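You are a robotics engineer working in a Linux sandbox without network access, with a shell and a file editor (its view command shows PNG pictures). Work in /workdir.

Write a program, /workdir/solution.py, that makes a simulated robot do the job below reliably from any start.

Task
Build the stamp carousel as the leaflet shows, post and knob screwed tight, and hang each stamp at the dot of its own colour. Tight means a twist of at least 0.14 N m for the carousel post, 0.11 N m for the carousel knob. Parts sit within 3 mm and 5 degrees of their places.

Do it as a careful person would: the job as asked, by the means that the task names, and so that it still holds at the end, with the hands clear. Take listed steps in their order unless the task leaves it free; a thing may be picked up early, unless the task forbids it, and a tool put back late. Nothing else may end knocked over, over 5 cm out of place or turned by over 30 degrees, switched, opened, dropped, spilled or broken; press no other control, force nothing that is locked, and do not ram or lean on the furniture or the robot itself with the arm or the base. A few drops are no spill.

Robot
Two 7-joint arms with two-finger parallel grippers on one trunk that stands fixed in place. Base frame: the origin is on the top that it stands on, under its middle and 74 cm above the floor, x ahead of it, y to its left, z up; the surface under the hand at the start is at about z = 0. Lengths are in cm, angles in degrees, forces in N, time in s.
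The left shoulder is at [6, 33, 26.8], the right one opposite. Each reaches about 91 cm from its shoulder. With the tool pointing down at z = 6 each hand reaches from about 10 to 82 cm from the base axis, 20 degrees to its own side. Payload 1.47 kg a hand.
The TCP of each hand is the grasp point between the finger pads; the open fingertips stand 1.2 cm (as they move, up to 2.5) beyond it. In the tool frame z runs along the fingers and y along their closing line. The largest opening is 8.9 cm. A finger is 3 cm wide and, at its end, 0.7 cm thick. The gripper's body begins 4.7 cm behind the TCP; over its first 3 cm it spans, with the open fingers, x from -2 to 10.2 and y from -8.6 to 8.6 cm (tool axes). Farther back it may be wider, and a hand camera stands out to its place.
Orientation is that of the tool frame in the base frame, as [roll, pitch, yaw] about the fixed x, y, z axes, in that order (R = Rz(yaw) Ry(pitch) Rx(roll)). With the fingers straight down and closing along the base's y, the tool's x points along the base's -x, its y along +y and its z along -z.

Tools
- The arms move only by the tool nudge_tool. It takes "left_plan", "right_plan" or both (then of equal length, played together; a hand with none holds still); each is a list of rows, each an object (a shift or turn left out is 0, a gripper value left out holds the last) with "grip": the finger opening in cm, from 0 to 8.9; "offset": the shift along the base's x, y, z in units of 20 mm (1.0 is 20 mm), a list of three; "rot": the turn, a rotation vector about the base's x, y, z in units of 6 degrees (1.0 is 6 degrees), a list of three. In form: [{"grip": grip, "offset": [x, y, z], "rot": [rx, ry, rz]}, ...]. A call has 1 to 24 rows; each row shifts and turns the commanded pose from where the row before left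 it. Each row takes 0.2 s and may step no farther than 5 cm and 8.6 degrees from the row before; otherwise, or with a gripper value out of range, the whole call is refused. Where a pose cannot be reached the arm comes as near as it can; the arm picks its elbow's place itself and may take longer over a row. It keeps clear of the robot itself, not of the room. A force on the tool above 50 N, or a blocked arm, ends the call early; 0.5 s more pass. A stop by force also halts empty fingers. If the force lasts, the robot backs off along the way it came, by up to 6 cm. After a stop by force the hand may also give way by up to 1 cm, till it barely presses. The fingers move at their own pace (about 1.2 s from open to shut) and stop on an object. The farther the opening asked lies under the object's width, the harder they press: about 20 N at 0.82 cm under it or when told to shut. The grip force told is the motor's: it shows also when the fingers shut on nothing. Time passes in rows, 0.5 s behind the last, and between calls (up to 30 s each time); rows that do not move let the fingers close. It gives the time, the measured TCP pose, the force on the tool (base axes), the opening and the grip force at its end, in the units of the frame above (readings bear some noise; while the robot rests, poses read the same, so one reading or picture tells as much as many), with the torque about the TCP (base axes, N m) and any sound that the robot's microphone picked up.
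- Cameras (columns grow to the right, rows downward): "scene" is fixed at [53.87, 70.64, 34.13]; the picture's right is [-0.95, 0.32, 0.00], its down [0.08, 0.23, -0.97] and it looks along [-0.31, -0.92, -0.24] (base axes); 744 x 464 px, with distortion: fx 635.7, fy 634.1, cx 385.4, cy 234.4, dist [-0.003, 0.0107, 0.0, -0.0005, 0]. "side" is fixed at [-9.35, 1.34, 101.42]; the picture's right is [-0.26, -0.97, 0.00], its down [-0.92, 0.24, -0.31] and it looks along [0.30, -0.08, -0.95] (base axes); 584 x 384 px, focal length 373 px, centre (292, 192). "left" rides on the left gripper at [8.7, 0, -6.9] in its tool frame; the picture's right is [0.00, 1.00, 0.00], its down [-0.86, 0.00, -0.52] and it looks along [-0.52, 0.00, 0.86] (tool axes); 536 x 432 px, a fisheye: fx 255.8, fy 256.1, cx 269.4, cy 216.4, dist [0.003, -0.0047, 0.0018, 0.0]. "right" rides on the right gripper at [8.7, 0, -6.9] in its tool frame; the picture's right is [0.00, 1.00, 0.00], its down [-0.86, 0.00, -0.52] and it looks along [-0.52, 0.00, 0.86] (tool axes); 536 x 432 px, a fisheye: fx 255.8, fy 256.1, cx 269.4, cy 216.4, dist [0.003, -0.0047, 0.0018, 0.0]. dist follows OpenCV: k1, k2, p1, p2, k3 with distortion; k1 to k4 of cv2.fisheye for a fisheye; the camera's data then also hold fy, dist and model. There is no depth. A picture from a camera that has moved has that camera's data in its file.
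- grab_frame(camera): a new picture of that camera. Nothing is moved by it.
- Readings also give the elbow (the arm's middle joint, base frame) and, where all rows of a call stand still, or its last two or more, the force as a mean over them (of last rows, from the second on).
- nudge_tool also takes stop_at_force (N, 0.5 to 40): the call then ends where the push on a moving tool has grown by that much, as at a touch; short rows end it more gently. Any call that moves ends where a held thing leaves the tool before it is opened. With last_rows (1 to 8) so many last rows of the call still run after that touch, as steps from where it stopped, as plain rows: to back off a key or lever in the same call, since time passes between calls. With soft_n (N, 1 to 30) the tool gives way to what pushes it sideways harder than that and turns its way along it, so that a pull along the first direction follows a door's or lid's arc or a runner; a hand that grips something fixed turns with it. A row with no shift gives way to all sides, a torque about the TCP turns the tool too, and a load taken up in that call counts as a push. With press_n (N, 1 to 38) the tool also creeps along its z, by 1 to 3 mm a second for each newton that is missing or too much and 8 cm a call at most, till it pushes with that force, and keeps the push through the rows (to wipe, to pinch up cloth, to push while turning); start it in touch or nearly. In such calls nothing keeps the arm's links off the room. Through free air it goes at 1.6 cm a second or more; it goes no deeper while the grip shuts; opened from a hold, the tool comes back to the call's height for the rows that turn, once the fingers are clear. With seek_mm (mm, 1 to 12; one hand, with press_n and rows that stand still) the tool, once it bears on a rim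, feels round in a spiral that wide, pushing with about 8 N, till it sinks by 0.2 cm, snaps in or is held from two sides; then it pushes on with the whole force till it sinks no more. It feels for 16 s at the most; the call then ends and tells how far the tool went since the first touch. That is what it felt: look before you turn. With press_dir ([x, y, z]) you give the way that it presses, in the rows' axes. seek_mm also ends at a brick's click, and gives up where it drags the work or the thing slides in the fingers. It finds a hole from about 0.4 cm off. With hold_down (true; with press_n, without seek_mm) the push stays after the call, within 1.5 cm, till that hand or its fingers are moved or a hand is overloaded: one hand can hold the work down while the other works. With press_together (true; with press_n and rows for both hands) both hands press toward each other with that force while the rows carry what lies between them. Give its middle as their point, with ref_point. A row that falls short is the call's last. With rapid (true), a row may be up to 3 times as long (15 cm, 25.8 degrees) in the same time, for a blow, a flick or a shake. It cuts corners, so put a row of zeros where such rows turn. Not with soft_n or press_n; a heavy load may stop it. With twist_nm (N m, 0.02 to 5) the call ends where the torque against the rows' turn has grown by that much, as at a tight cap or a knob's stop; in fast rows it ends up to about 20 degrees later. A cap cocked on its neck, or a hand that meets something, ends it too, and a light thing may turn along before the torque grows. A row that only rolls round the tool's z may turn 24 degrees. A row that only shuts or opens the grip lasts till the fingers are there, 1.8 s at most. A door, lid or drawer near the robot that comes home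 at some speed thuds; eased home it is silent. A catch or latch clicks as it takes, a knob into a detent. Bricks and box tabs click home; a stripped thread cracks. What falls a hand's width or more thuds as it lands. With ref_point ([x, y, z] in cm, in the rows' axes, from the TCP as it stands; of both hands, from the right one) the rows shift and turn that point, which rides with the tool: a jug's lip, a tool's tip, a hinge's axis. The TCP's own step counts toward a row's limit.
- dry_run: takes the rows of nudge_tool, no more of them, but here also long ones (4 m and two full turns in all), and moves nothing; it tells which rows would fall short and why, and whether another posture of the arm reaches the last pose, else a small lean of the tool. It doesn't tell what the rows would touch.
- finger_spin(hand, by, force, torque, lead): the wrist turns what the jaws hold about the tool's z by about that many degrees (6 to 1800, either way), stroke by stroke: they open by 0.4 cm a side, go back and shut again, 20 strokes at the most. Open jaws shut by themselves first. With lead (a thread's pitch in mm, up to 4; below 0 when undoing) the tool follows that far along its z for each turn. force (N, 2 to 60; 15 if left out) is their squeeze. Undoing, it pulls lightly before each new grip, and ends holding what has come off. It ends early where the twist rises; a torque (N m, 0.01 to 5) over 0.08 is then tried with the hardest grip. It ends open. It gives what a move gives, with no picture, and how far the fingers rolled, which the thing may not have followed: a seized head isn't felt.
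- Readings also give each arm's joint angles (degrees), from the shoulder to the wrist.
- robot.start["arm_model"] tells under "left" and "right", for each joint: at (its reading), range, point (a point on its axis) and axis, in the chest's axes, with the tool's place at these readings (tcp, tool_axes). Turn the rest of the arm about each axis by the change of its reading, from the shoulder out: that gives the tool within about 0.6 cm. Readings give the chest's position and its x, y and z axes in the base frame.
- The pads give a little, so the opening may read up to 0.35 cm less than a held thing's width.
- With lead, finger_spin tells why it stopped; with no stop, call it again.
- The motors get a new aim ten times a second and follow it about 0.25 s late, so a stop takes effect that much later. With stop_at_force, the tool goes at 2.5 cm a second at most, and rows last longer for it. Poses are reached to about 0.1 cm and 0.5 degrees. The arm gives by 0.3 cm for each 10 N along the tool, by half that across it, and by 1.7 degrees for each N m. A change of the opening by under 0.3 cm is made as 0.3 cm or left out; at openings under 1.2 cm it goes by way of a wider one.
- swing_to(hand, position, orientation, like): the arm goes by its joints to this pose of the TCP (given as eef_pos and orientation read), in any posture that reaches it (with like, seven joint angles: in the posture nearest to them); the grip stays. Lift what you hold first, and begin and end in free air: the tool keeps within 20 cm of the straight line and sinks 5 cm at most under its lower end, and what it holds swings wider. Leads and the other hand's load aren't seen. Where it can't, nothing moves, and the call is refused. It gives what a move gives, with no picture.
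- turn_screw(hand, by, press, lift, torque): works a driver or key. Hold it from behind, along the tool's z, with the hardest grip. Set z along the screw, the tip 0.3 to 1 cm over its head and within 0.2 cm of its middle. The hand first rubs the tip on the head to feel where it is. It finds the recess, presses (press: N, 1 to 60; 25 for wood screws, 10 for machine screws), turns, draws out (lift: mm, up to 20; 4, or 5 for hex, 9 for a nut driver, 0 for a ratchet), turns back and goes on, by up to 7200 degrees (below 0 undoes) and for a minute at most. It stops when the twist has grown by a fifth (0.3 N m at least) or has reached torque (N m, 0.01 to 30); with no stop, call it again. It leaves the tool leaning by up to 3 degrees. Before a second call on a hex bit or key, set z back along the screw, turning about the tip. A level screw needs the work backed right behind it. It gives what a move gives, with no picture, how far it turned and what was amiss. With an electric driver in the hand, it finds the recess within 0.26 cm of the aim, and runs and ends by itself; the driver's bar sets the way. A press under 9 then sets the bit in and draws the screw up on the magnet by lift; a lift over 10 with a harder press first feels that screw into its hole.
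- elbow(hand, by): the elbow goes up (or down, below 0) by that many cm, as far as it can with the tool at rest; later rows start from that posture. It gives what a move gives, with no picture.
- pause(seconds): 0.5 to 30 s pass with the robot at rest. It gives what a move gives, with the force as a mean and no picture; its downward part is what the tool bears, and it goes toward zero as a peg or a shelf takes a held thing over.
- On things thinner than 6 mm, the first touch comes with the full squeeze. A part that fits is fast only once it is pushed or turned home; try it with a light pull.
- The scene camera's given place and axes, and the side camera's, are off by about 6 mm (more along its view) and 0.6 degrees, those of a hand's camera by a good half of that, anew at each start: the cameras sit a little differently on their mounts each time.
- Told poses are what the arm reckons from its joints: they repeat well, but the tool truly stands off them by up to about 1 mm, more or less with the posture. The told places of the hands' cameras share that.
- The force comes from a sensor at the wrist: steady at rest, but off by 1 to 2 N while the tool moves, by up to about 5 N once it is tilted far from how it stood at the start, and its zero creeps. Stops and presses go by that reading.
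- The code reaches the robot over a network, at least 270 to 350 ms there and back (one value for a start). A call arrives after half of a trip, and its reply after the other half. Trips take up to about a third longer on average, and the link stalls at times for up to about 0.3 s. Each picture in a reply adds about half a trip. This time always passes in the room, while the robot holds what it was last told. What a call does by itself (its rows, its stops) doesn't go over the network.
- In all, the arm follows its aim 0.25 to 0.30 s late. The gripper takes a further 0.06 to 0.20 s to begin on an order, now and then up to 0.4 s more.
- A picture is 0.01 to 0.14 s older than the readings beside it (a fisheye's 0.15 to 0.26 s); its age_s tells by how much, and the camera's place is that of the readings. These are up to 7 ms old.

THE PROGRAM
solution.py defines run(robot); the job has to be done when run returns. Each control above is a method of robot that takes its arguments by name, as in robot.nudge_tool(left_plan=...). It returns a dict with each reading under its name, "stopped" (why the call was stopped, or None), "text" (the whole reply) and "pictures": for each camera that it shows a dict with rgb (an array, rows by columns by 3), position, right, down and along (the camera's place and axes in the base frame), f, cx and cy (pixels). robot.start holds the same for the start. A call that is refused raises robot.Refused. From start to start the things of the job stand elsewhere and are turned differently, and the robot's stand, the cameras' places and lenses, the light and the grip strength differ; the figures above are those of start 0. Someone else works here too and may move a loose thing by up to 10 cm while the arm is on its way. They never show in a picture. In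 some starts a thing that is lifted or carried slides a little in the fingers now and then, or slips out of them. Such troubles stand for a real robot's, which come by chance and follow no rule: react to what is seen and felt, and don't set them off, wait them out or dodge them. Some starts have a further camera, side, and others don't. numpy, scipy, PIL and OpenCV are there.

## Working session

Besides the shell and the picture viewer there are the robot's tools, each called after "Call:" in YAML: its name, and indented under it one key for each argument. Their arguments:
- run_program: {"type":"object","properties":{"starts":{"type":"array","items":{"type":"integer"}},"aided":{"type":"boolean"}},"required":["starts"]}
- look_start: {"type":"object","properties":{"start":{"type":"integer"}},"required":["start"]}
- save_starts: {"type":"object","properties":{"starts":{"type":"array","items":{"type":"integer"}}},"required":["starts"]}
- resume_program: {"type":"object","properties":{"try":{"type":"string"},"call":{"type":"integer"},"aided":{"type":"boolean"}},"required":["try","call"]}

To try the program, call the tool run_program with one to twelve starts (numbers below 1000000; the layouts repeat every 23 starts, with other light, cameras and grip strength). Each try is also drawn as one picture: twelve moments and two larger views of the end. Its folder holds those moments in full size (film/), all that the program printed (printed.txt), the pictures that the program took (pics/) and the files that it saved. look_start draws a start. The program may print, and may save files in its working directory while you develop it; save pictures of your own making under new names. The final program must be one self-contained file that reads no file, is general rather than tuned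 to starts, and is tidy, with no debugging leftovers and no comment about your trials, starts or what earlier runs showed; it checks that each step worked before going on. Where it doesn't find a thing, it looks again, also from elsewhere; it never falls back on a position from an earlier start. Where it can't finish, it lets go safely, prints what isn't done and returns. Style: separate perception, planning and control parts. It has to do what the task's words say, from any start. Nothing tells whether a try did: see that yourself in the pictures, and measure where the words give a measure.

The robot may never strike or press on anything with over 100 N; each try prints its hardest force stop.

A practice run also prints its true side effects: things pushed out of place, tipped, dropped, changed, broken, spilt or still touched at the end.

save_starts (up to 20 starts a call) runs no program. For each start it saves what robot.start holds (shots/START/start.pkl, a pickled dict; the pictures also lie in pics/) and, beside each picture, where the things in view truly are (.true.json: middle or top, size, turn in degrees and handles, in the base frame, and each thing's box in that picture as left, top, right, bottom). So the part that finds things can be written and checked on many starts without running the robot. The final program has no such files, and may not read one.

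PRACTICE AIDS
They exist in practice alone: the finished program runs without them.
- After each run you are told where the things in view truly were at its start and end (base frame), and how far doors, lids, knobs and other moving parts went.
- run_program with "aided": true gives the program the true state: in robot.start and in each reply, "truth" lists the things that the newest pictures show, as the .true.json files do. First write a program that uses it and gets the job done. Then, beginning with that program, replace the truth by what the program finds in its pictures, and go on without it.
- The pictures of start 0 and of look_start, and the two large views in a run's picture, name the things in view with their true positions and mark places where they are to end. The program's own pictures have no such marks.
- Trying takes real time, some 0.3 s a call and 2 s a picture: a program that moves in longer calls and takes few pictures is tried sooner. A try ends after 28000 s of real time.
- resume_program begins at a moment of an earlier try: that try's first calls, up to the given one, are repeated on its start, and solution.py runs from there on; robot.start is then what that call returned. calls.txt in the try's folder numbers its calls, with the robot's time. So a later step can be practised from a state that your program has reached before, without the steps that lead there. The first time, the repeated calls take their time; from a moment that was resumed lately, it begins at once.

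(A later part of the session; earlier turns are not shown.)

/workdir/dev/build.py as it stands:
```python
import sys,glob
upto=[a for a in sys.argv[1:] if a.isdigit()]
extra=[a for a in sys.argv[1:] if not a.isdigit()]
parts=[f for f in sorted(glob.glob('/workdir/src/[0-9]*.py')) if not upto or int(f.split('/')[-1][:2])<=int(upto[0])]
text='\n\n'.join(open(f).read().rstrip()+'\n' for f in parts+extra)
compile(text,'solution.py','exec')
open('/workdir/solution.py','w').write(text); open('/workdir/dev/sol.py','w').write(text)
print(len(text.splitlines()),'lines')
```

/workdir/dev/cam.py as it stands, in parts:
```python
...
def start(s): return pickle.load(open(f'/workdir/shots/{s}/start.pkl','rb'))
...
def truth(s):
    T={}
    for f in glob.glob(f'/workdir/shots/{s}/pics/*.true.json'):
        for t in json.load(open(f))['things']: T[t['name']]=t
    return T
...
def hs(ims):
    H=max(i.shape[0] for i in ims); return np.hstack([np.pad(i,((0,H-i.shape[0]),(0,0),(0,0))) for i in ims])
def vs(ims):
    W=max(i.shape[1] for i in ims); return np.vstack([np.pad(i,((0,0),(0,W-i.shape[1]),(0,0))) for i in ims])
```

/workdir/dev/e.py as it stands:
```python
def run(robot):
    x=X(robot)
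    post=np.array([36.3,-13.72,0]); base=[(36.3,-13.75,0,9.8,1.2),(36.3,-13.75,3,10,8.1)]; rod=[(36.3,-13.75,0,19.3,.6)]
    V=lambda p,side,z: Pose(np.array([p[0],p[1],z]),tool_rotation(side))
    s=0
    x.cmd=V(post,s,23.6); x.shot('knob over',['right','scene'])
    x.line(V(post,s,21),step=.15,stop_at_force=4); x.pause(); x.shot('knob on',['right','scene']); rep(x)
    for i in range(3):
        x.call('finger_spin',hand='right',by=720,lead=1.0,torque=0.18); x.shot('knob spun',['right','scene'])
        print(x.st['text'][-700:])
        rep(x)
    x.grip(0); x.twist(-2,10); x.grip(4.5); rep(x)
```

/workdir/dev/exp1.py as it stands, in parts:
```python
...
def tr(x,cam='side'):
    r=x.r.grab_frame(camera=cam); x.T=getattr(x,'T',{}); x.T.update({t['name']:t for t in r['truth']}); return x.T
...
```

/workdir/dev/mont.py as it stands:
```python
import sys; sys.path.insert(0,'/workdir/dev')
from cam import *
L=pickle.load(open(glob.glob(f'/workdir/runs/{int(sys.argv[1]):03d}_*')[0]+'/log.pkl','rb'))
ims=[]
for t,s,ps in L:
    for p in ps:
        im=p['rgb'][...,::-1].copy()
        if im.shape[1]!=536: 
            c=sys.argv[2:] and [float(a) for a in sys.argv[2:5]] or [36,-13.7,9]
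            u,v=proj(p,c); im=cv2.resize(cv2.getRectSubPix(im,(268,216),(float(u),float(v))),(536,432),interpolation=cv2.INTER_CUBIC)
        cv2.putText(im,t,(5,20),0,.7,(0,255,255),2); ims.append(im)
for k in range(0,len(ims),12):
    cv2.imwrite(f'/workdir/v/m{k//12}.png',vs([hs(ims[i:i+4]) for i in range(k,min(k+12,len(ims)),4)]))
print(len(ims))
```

Call:
resume_program:
  try: "015_start0"
  call: 174
  aided: true

```text
start 0: the program crashed; ended at 449 s after 6 calls; force stops 0; side effects: carousel knob is still touched; picture: runs/016_start0/film.png
truly, at the start (base frame, cm): carousel foot middle [36.2, -13.7, 1.4], turned -167.0 degrees; spacer tube middle [50.0, -21.6, 3.1], turned 51.0 degrees; large fork disc middle [42.9, 8.7, 1.1], turned -83.0 degrees; black knob stamp middle [30.0, 7.7, 3.4], turned 59.0 degrees; yellow knob stamp middle [15.8, 18.9, 3.4], turned -64.0 degrees; blue knob stamp middle [35.1, -25.2, 3.4], turned -2.0 degrees; orange knob stamp middle [21.8, 1.6, 3.4], turned -119.0 degrees; white knob stamp middle [20.0, -36.1, 3.4], turned -61.0 degrees; green knob stamp middle [41.0, -28.3, 3.4], turned -12.0 degrees; purple knob stamp middle [21.3, -21.3, 3.4], turned -135.0 degrees; red knob stamp middle [29.3, 16.4, 3.4], turned 70.0 degrees; small fork disc middle [43.5, -39.8, 1.1], turned -89.0 degrees; pink knob stamp middle [27.0, -35.1, 3.1], turned 7.0 degrees; teal knob stamp middle [19.0, -4.3, 3.1], turned 63.0 degrees; brown knob stamp middle [27.7, -40.1, 3.1], turned -174.0 degrees; grey knob stamp middle [8.2, 1.1, 3.1], turned -20.0 degrees
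truly, at the end (base frame, cm): carousel foot middle [36.3, -13.7, 1.4], turned -167.0 degrees; spacer tube middle [36.4, -13.7, 12.9], turned 67.0 degrees; large fork disc middle [36.3, -13.7, 8.7], turned -68.0 degrees; black knob stamp middle [30.0, 7.7, 3.4], turned 59.0 degrees; yellow knob stamp middle [15.8, 18.9, 3.4], turned -64.0 degrees; blue knob stamp middle [39.0, -19.9, 6.7], turned 23.0 degrees; orange knob stamp middle [42.5, -16.3, 6.7], turned 72.0 degrees; white knob stamp middle [20.0, -36.1, 3.4], turned -61.0 degrees; green knob stamp middle [41.0, -28.3, 3.4], turned -12.0 degrees; purple knob stamp middle [21.3, -21.3, 3.4], turned -135.0 degrees; red knob stamp middle [29.3, 16.4, 3.4], turned 70.0 degrees; small fork disc middle [43.6, -39.8, 1.1], turned -97.0 degrees; pink knob stamp middle [27.0, -35.1, 3.1], turned 7.0 degrees; teal knob stamp middle [19.0, -4.3, 3.1], turned 63.0 degrees; brown knob stamp middle [27.7, -40.1, 3.1], turned -174.0 degrees; grey knob stamp middle [8.2, 1.1, 3.1], turned -20.0 degrees
line t 446.6 [36.34, -13.73, 22.14] err [ 0.04 -0.01  1.14] [ 0.   0.3 -0.1] F [0.4, 0.4, -0.2] M [-0.03, 0.03, -0.01] gap 2.96 19.6 [  0. -24.  29. 138.  13.  64.  22.] stopped in row 12 (right hand): the force on the tool changed by as much as was asked; the commanded pose now lies on the row's line, as far along as the tool got 
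pause t 447.9 [36.34, -13.73, 22.14] err [0. 0. 0.] [0. 0. 0.] F [0.3, 0.7, -0.1] M [-0.07, 0.01, -0.01] gap 2.96 20.3 [  0. -24.  29. 138.  13.  64.  22.]  
Traceback (most recent call last):
  File "solution.py", line 828, in run
    x.line(V(post,s,21),step=.15,stop_at_force=4); x.pause(); x.shot('knob on',['right','scene']); rep(x)
                                                                                                   ^^^
NameError: name 'rep' is not defined. Did you mean: 'repr'?
```

```bash
cd /workdir && cat >> dev/exp1.py <<'EOF'
def rep(x): print('REP',{n:(t['centre'],t['yaw'],t['tilt']) for n,t in tr(x,'scene').items() if t['centre'][2]>5})
EOF
python3 dev/build.py dev/am.py dev/exp1.py dev/e.py
```

```text
834 lines
```

Call:
resume_program:
  try: "015_start0"
  call: 174
  aided: true

```text
start 0: the program ran to its end; ended at 634 s after 32 calls; force stops 0; side effects: none; picture: runs/017_start0/film.png
truly, at the start (base frame, cm): carousel foot middle [36.2, -13.7, 1.4], turned -167.0 degrees; spacer tube middle [50.0, -21.6, 3.1], turned 51.0 degrees; large fork disc middle [42.9, 8.7, 1.1], turned -83.0 degrees; black knob stamp middle [30.0, 7.7, 3.4], turned 59.0 degrees; yellow knob stamp middle [15.8, 18.9, 3.4], turned -64.0 degrees; blue knob stamp middle [35.1, -25.2, 3.4], turned -2.0 degrees; orange knob stamp middle [21.8, 1.6, 3.4], turned -119.0 degrees; white knob stamp middle [20.0, -36.1, 3.4], turned -61.0 degrees; green knob stamp middle [41.0, -28.3, 3.4], turned -12.0 degrees; purple knob stamp middle [21.3, -21.3, 3.4], turned -135.0 degrees; red knob stamp middle [29.3, 16.4, 3.4], turned 70.0 degrees; small fork disc middle [43.5, -39.8, 1.1], turned -89.0 degrees; pink knob stamp middle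 [27.0, -35.1, 3.1], turned 7.0 degrees; teal knob stamp middle [19.0, -4.3, 3.1], turned 63.0 degrees; brown knob stamp middle [27.7, -40.1, 3.1], turned -174.0 degrees; grey knob stamp middle [8.2, 1.1, 3.1], turned -20.0 degrees
truly, at the end (base frame, cm): carousel foot middle [36.3, -13.7, 1.4], turned -167.0 degrees; spacer tube middle [36.4, -13.7, 12.9], turned 66.0 degrees; large fork disc middle [36.3, -13.7, 8.7], turned -68.0 degrees; black knob stamp middle [30.0, 7.7, 3.4], turned 59.0 degrees; yellow knob stamp middle [15.8, 18.9, 3.4], turned -64.0 degrees; blue knob stamp middle [38.9, -19.9, 6.7], turned 23.0 degrees; orange knob stamp middle [42.5, -16.3, 6.7], turned 72.0 degrees; white knob stamp middle [20.0, -36.1, 3.4], turned -61.0 degrees; green knob stamp middle [41.0, -28.3, 3.4], turned -12.0 degrees; purple knob stamp middle [21.3, -21.3, 3.4], turned -135.0 degrees; red knob stamp middle [29.3, 16.4, 3.4], turned 70.0 degrees; small fork disc middle [43.6, -39.8, 1.1], turned -97.0 degrees; pink knob stamp middle [27.0, -35.1, 3.1], turned 7.0 degrees; teal knob stamp middle [19.0, -4.3, 3.1], turned 63.0 degrees; brown knob stamp middle [27.7, -40.1, 3.1], turned -174.0 degrees; grey knob stamp middle [8.2, 1.1, 3.1], turned -20.0 degrees
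-0.29] [-0.5  0.2  2.6] F [0.1, 0.3, -0.4] M [-0.05, 0.03, -0.04] gap 4.45 0.0 [ 12. -22.  19. 139.   6.  62.  25.] the twist at the wrist rose to the torque asked for {'fingers rolled': 700.0, 'strokes': 7}

left_moment: [-0.2, 0.0, -0.01]
left_finger_gap: 8.89
left_finger_force: 0.1
left_joint angles: [-16.2, -38.1, 9.0, 137.8, 5.6, 79.9, 140.0]
left_elbow: [-7.21, 28.29, 53.1]
right_eef_pos: [36.28, -13.69, 21.53]
right_orientation: [178.7, -0.3, 2.3]
right_contact_force: [0.1, 0.3, -0.4]
right_mean force: [0.03, 0.36, -0.42]
right_moment: [-0.05, 0.03, -0.04]
right_finger_gap: 4.45
right_finger_force: 0.0
right_joint angles: [12.3, -21.5, 19.2, 139.2, 6.4, 61.7, 24.9]
right_elbow: [-0.31, -32.6, 55.91]
chest position: [0.01, 0.0, 26.81]
chest axes: [[1.0, 0.0, 0.0], [0.0, 1.0, 0.0], [0.0, 0.0, 1.0]]
fingers rolled: 700.0
strokes: 7
stopped: the twist at the wrist rose to the torque asked for
REP {'spacer tube': ([36.4, -13.7, 12.9], 67.0, 0), 'large fork disc': ([36.3, -13.7, 8.7], -68.0, 0), 'blue knob stamp': ([39.0, -19.9, 6.7], 23.0, 0), 'orange knob stamp': ([42.5, -16.3, 6.7], 72.0, 0)}
grip t 618.4 [36.28, -13.69, 21.53] err [0. 0. 0.] [0. 0. 0.] F [0.2, 0.3, -0.2] M [-0.05, 0.05, -0.04] gap 2.96 19.6 [ 12. -22.  19. 139.   6.  62.  25.]  
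  tw 0.7 [36.28, -13.68, 21.53] F [0.1, -0.1, -0.3] M [-0.01, 0.02, 0.17] 2.96 19.9 
  tw -1.1 [36.29, -13.68, 21.53] F [-0.1, -0.2, -0.2] M [-0.02, 0.0, 0.29] 2.96 19.9 
  tw -3.0 [36.29, -13.68, 21.53] F [-0.1, -0.2, -0.1] M [-0.04, 0.0, 0.34] 2.96 20.1 
  tw -5.0 [36.29, -13.68, 21.53] F [0.3, 0.0, -0.3] M [-0.07, 0.06, 0.33] 2.96 20.1 
  tw -7.0 [36.29, -13.67, 21.53] F [0.2, -0.4, 0.0] M [0.0, 0.05, 0.3] 3.0 19.9 
  tw -9.1 [36.29, -13.67, 21.53] F [-0.1, -0.1, 0.1] M [-0.03, 0.0, 0.27] 2.96 20.1 
  tw -11.3 [36.3, -13.67, 21.52] F [-0.2, 0.0, -0.5] M [-0.05, -0.01, 0.3] 2.96 20.0 
  tw -13.2 [36.3, -13.67, 21.52] F [0.4, -0.2, -0.2] M [-0.02, 0.06, 0.32] 2.96 19.9 
  tw -15.3 [36.29, -13.67, 21.52] F [-0.2, -0.4, 0.0] M [-0.01, -0.03, 0.33] 2.96 19.4 
  tw -17.0 [36.3, -13.67, 21.52] F [0.0, -0.2, -0.2] M [-0.03, 0.03, 0.33] 2.96 20.7 
grip t 633.4 [36.3, -13.67, 21.51] err [ 0.    0.   -0.01] [-0.  -0.  -0.5] F [0.1, -0.2, -0.4] M [0.03, 0.05, -0.04] gap 4.52 0.2 [  9. -22.  22. 139.   8.  62.  44.]  
REP {'spacer tube': ([36.4, -13.7, 12.9], 66.0, 0), 'large fork disc': ([36.3, -13.7, 8.7], -68.0, 0), 'blue knob stamp': ([38.9, -19.9, 6.7], 23.0, 0), 'orange knob stamp': ([42.5, -16.3, 6.7], 72.0, 0)}
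```

```bash
cd /workdir && grep -v "^left_\|^right_\|^chest" runs/017_start0/printed.txt | cut -c1-330 | head -30; python3 dev/mont.py 17 36.3 -13.7 17
```

```text
line t 446.6 [36.34, -13.73, 22.14] err [ 0.04 -0.01  1.14] [ 0.   0.3 -0.1] F [0.3, 0.7, -0.1] M [-0.06, 0.0, -0.01] gap 2.96 19.6 [  0. -24.  29. 138.  13.  64.  22.] stopped in row 12 (right hand): the force on the tool changed by as much as was asked; the commanded pose now lies on the row's line, as far along as the tool go
pause t 448.0 [36.34, -13.73, 22.14] err [0. 0. 0.] [0. 0. 0.] F [0.5, 0.7, -0.2] M [-0.05, 0.05, -0.01] gap 2.96 20.3 [  0. -24.  29. 138.  13.  64.  22.]  
REP {'spacer tube': ([36.4, -13.7, 12.9], 67.0, 0), 'large fork disc': ([36.3, -13.7, 8.7], -68.0, 0), 'blue knob stamp': ([39.0, -19.9, 6.7], 23.0, 0), 'orange knob stamp': ([42.5, -16.2, 6.7], 72.0, 0)}
finger_spin t 500.4 [36.36, -13.72, 21.97] err [ 0.02  0.01 -0.17] [-0.2 -0.8 -0.1] F [-0.1, 0.3, -0.6] M [-0.05, 0.0, -0.02] gap 4.45 0.0 [  6. -23.  24. 139.  10.  62.  24.]  {'fingers rolled': 720.0, 'strokes': 6}
ce: [0.5, 1.1, -0.1]
fingers rolled: 720.0
strokes: 6
REP {'spacer tube': ([36.4, -13.7, 12.9], 67.0, 0), 'large fork disc': ([36.3, -13.7, 8.7], -68.0, 0), 'blue knob stamp': ([39.0, -19.9, 6.7], 23.0, 0), 'orange knob stamp': ([42.5, -16.2, 6.7], 72.0, 0)}
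finger_spin t 553.3 [36.29, -13.71, 21.82] err [-0.07  0.01 -0.15] [-0.6  0.  -0.1] F [0.2, 0.4, -0.6] M [-0.06, 0.05, -0.03] gap 4.45 0.1 [ 12. -22.  20. 139.   7.  62.  27.]  {'fingers rolled': 720.0, 'strokes': 6}
force: [0.0, 1.3, -0.2]
fingers rolled: 720.0
strokes: 6
REP {'spacer tube': ([36.4, -13.7, 12.9], 67.0, 0), 'large fork disc': ([36.3, -13.7, 8.7], -68.0, 0), 'blue knob stamp': ([39.0, -19.9, 6.7], 23.0, 0), 'orange knob stamp': ([42.5, -16.3, 6.7], 72.0, 0)}
finger_spin t 614.5 [36.28, -13.69, 21.53] err [-0.01  0.02 -0.29] [-0.5  0.2  2.6] F [0.1, 0.3, -0.4] M [-0.05, 0.03, -0.04] gap 4.45 0.0 [ 12. -22.  19. 139.   6.  62.  25.] the twist at the wrist rose to the torque asked for {'fingers rolled': 700.0, 'strokes': 7}

fingers rolled: 700.0
strokes: 7
stopped: the twist at the wrist rose to the torque asked for
REP {'spacer tube': ([36.4, -13.7, 12.9], 67.0, 0), 'large fork disc': ([36.3, -13.7, 8.7], -68.0, 0), 'blue knob stamp': ([39.0, -19.9, 6.7], 23.0, 0), 'orange knob stamp': ([42.5, -16.3, 6.7], 72.0, 0)}
grip t 618.4 [36.28, -13.69, 21.53] err [0. 0. 0.] [0. 0. 0.] F [0.2, 0.3, -0.2] M [-0.05, 0.05, -0.04] gap 2.96 19.6 [ 12. -22.  19. 139.   6.  62.  25.]  
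  tw 0.7 [36.28, -13.68, 21.53] F [0.1, -0.1, -0.3] M [-0.01, 0.02, 0.17] 2.96 19.9 
  tw -1.1 [36.29, -13.68, 21.53] F [-0.1, -0.2, -0.2] M [-0.02, 0.0, 0.29] 2.96 19.9 
  tw -3.0 [36.29, -13.68, 21.53] F [-0.1, -0.2, -0.1] M [-0.04, 0.0, 0.34] 2.96 20.1 
  tw -5.0 [36.29, -13.68, 21.53] F [0.3, 0.0, -0.3] M [-0.07, 0.06, 0.33] 2.96 20.1 
  tw -7.0 [36.29, -13.67, 21.53] F [0.2, -0.4, 0.0] M [0.0, 0.05, 0.3] 3.0 19.9 
  tw -9.1 [36.29, -13.67, 21.53] F [-0.1, -0.1, 0.1] M [-0.03, 0.0, 0.27] 2.96 20.1 
  tw -11.3 [36.3, -13.67, 21.52] F [-0.2, 0.0, -0.5] M [-0.05, -0.01, 0.3] 2.96 20.0 
  tw -13.2 [36.3, -13.67, 21.52] F [0.4, -0.2, -0.2] M [-0.02, 0.06, 0.32] 2.96 19.9 
  tw -15.3 [36.29, -13.67, 21.52] F [-0.2, -0.4, 0.0] M [-0.01, -0.03, 0.33] 2.96 19.4 
  tw -17.0 [36.3, -13.67, 21.52] F [0.0, -0.2, -0.2] M [-0.03, 0.03, 0.33] 2.96 20.7 
10
```

View /workdir/v/m0.png

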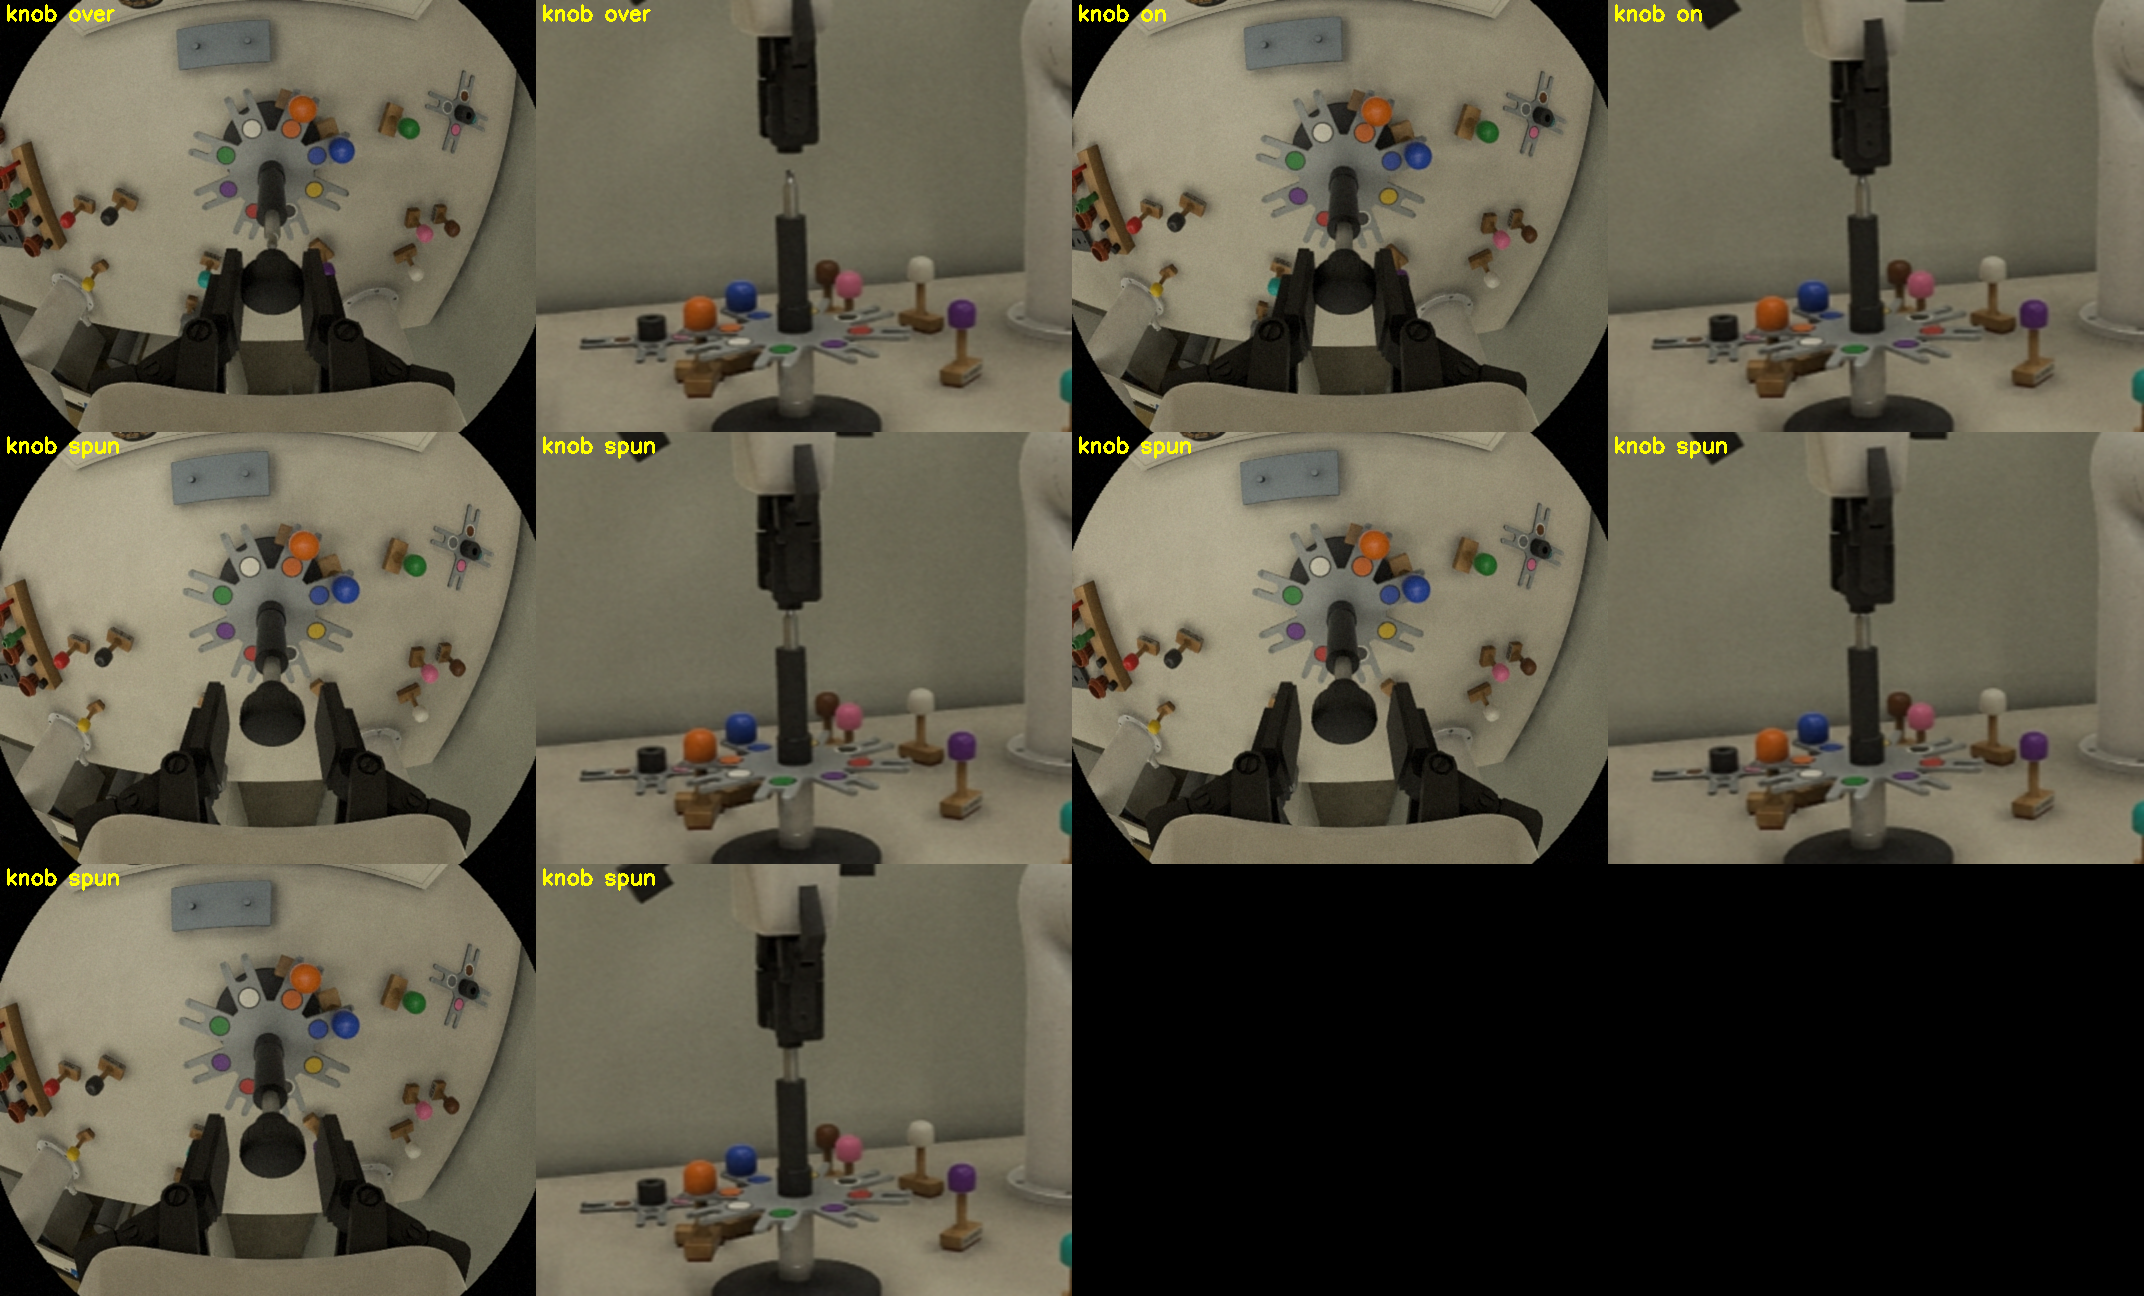

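```bash
cd /workdir
cat dev/cam.py | head -70; python3 - <<'EOF'
import sys; sys.path.insert(0,'/workdir/dev')
from cam import *
for s in range(23):
    S=start(s); T=truth(s)
    ys=[t['centre'][1] for t in T.values()]
    print(s,S['left_eef_pos'],S['left_orientation'][2],np.round(S['left_joint angles']).astype(int).tolist(),S['right_eef_pos'],np.round(S['right_joint angles']).astype(int).tolist(),list(S['pictures']),min(ys),max(ys))
EOF
```

```text
import numpy as np,cv2,json,pickle,glob
def rays(c,uv):
    uv=np.atleast_2d(np.asarray(uv,float))
    x=(uv[:,0]-c['cx'])/c['f']; y=(uv[:,1]-c['cy'])/c.get('fy',c['f'])
    m=c.get('model')
    if m=='fisheye':
        k=c['dist']; rd=np.hypot(x,y)+1e-12; th=rd.copy()
        for _ in range(8):
            t2=th*th; th=rd/(1+t2*(k[0]+t2*(k[1]+t2*(k[2]+t2*k[3]))))
        d=np.stack([np.sin(th)*x/rd,np.sin(th)*y/rd,np.cos(th)],1)
    else:
        if m=='radial':
            p=cv2.undistortPoints(np.stack([x,y],1)[:,None],np.eye(3),np.array(c['dist'],float))[:,0]; x,y=p.T
        d=np.stack([x,y,np.ones_like(x)],1); d/=np.linalg.norm(d,axis=1)[:,None]
    return d@np.array([c['right'],c['down'],c['along']])
def proj(c,P):
    P=np.asarray(P,float); sh=P.shape[:-1]
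    q=(P.reshape(-1,3)-np.array(c['position']))@np.array([c['right'],c['down'],c['along']]).T
    m=c.get('model')
    if m=='fisheye':
        k=c['dist']; r=np.hypot(q[:,0],q[:,1])+1e-12; th=np.arctan2(r,q[:,2]); t2=th*th
        s=th*(1+t2*(k[0]+t2*(k[1]+t2*(k[2]+t2*k[3]))))/r; x=q[:,0]*s; y=q[:,1]*s
    else:
        x=q[:,0]/q[:,2]; y=q[:,1]/q[:,2]
        if m=='radial':
            k1,k2,p1,p2,k3=c['dist']; r2=x*x+y*y; s=1+r2*(k1+r2*(k2+r2*k3))
            x,y=x*s+2*p1*x*y+p2*(r2+2*x*x),y*s+p1*(r2+2*y*y)+2*p2*x*y
    return np.stack([x*c['f']+c['cx'],y*c.get('fy',c['f'])+c['cy']],1).reshape(*sh,2)
def onz(c,uv,z=0):
    d=rays(c,uv); p=np.array(c['position']); return p+d*((z-p[2])/d[:,2])[:,None]
def tri(cs,uvs):
    A=np.zeros((3,3)); b=np.zeros(3)
    for c,uv in zip(cs,uvs):
        d=rays(c,uv)[0]; M=np.eye(3)-np.outer(d,d); A+=M; b+=M@np.array(c['position'])
    return np.linalg.solve(A,b)
def start(s): return pickle.load(open(f'/workdir/shots/{s}/start.pkl','rb'))
def pic(path):
    c=json.load(open(path[:-4]+'.json')); c['rgb']=cv2.imread(path)[...,::-1].copy(); return c
def warp(c,o,ex,ey,w,h,res):
    u,v=np.meshgrid((np.arange(int(w*res))+.5)/res-w/2,(np.arange(int(h*res))+.5)/res-h/2)
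    P=np.array(o,float)+u[...,None]*np.array(ex,float)+v[...,None]*np.array(ey,float)
    m=proj(c,P).astype(np.float32); return cv2.remap(c['rgb'],m[...,0],m[...,1],cv2.INTER_CUBIC)
def truth(s):
    T={}
    for f in glob.glob(f'/workdir/shots/{s}/pics/*.true.json'):
        for t in json.load(open(f))['things']: T[t['name']]=t
    return T
def fix(c,x):
    from scipy.spatial.transform import Rotation as Rot
    A=np.array([c['right'],c['down'],c['along']]); u,_,v=np.linalg.svd(A); A=u@v
    B=Rot.from_rotvec(x[3:6],degrees=True).as_matrix()@A
    d=dict(c); d['position']=np.array(c['position'])+np.array(x[:3])@A; d['right'],d['down'],d['along']=B; return d
def grid(c,o,ex,ey,w,h,res,gain=1.3,step=1.):
    "rectified view, BGR, with ticks; ey is the picture's down"
    im=np.clip(warp(c,o,ex,ey,w,h,res)[...,::-1]*gain,0,255).astype(np.uint8).copy()
    for u in np.arange(-int(w/2/step),int(w/2/step)+1)*step:
        for v in np.arange(-int(h/2/step),int(h/2/step)+1)*step:
            cv2.circle(im,(int((u+w/2)*res),int((v+h/2)*res)),2 if u==0 or v==0 else 1,(255,255,0),-1)
    return im
def sideview(c,P,w,h,res,**k):
    d=np.array(P)-c['position']; d[2]=0; d/=np.linalg.norm(d)
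    return grid(c,P,np.cross(d,[0,0,1]),[0,0,-1],w,h,res,**k)
def hs(ims):
    H=max(i.shape[0] for i in ims); return np.hstack([np.pad(i,((0,H-i.shape[0]),(0,0),(0,0))) for i in ims])
def vs(ims):
    W=max(i.shape[1] for i in ims); return np.vstack([np.pad(i,((0,0),(0,W-i.shape[1]),(0,0))) for i in ims])
0 [46.21, -0.22, 28.54] 179.9 [27, 9, 14, 97, -2, 74, -139] [40.27, -43.82, 30.19] [-56, -28, 31, 127, 14, 78, 149] ['scene', 'right', 'left', 'side'] -40.1 18.9
1 [44.52, 12.7, 29.12] -180.0 [47, -9, -18, 116, -3, 73, -150] [34.46, -18.63, 24.49] [21, -31, 5, 142, 3, 68, -156] ['scene', 'right', 'left', 'side'] -29.2 24.9
2 [38.21, 8.61, 34.68] -180.0 [44, -14, -6, 112, -2, 82, -142] [32.41, -21.98, 26.53] [-51, -67, 46, 140, 42, 97, 157] ['scene', 'right', 'left', 'side'] -36.7 22.7
3 [46.23, -2.38, 29.18] -180.0 [34, 11, 9, 93, -2, 76, -137] [39.16, -50.74, 33.03] [-62, -23, 27, 120, 10, 81, 142] ['scene', 'right', 'left', 'side'] -54.0 5.3
4 [46.19, -2.74, 28.95] 180.0 [29, 12, 15, 92, -3, 76, -136] [36.16, -45.54, 34.85] [-52, -32, 22, 124, 11, 86, 145] ['scene', 'right', 'left', 'side'] -57.3 4.7
5 [46.24, -2.26, 33.47] -180.0 [34, 12, 8, 85, -2, 83, -138] [35.81, -36.23, 34.28] [-53, -43, 31, 128, 20, 91, 151] ['scene', 'right', 'left', 'side'] -44.0 20.5
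6 [43.56, 15.64, 24.71] -180.0 [57, -13, -30, 126, -7, 66, -149] [43.39, -33.02, 24.76] [-40, -24, 35, 133, 15, 68, 167] ['scene', 'right', 'left', 'side'] -39.6 22.8
7 [45.43, -8.92, 26.96] -180.0 [42, 20, 6, 85, -2, 76, -132] [36.71, -50.18, 34.79] [-59, -27, 23, 121, 10, 85, 141] ['scene', 'right', 'left', 'side'] -50.9 4.4
8 [46.3, 0.16, 31.05] 180.0 [28, 8, 12, 94, -2, 78, -140] [47.78, -45.42, 26.71] [-67, -12, 47, 119, 9, 70, 156] ['scene', 'right', 'left', 'side'] -41.5 16.9
9 [38.64, 6.38, 32.19] 179.9 [36, -11, 3, 114, 1, 78, -141] [38.72, -31.86, 24.09] [-51, -41, 43, 140, 28, 74, 156] ['scene', 'right', 'left', 'side'] -38.4 21.0
10 [45.1, 10.52, 27.9] 180.0 [30, -5, 0, 114, 0, 71, -150] [33.94, -19.52, 25.14] [27, -33, -1, 143, 0, 70, -154] ['scene', 'right', 'left', 'side'] -34.4 23.6
11 [38.37, -7.71, 31.75] 180.0 [48, 8, 4, 92, 0, 80, -128] [6.6, -62.37, 24.59] [-85, -36, -3, 146, -2, 70, 93] ['scene', 'right', 'left', 'side'] -63.5 -0.7
12 [38.7, -6.49, 29.36] -180.0 [43, 6, 8, 98, -1, 75, -129] [25.43, -38.67, 28.02] [-52, -64, 21, 150, 19, 92, 138] ['scene', 'right', 'left', 'side'] -46.0 14.3
13 [45.59, -8.06, 25.33] 179.9 [39, 19, 9, 89, -3, 73, -132] [39.58, -47.38, 23.94] [-71, -28, 41, 135, 20, 68, 140] ['scene', 'right', 'left', 'side'] -44.7 16.9
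14 [46.08, -4.02, 24.34] 179.9 [34, 14, 10, 97, -3, 69, -136] [6.59, -62.38, 25.33] [-87, -36, -2, 145, -1, 72, 92] ['scene', 'right', 'left', 'side'] -62.7 -3.3
15 [46.13, -3.88, 21.79] 180.0 [33, 15, 11, 100, -3, 65, -135] [6.87, -73.05, 29.93] [-86, -15, -2, 121, -1, 74, 92] ['scene', 'right', 'left', 'side'] -85.5 -16.1
16 [46.26, -0.91, 31.71] -180.0 [30, 10, 11, 91, -2, 80, -139] [41.93, -50.09, 29.14] [-64, -19, 33, 122, 11, 74, 145] ['scene', 'right', 'left', 'side'] -59.4 1.2
17 [45.69, -7.37, 25.88] -180.0 [42, 18, 5, 89, -2, 73, -134] [33.65, -49.08, 31.86] [-59, -34, 21, 130, 12, 82, 138] ['scene', 'right', 'left', 'side'] -51.6 10.7
18 [38.25, 8.17, 31.61] 180.0 [44, -14, -5, 117, -2, 77, -141] [41.14, -21.17, 30.49] [17, -21, 1, 125, 0, 76, -162] ['scene', 'right', 'left', 'side'] -27.9 27.4
19 [38.78, -5.66, 33.98] -180.0 [46, 6, 4, 92, 0, 82, -130] [15.25, -60.87, 31.28] [-72, -37, 0, 135, 0, 81, 108] ['scene', 'right', 'left', 'side'] -57.9 1.1
20 [38.73, -5.77, 33.15] 180.0 [48, 6, 2, 93, 0, 81, -130] [6.61, -62.34, 32.5] [-83, -36, -4, 133, -2, 83, 94] ['scene', 'right', 'left', 'side'] -61.3 -5.3
21 [39.03, -3.26, 33.58] -179.9 [46, 2, 2, 96, 0, 81, -132] [6.87, -73.05, 34.1] [-84, -15, -4, 114, -1, 81, 92] ['scene', 'right', 'left', 'side'] -66.9 -6.2
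22 [38.97, -3.8, 28.04] 179.9 [38, 3, 10, 105, -1, 72, -132] [38.11, -40.56, 28.42] [-61, -38, 37, 134, 22, 79, 145] ['scene', 'right', 'left', 'side'] -41.7 21.3
```

```bash
cd /workdir && python3 - <<'EOF'
import sys; sys.path.insert(0,'/workdir/dev')
from cam import *
ims=[]
for s in (0,1,11,20):
    S=start(s)
    row=[]
    for c in ('side','left','right'):
        if c in S['pictures']:
            im=S['pictures'][c]['rgb'][...,::-1].copy(); im=cv2.resize(im,(int(im.shape[1]*340/im.shape[0]),340))
        else: im=np.zeros((340,517,3),np.uint8)
        cv2.putText(im,f'{s} {c}',(5,20),0,.7,(0,255,255),2); row.append(im)
    ims.append(hs(row))
cv2.imwrite('v/a.png',vs(ims))
EOF
```

```text
(no output)
```

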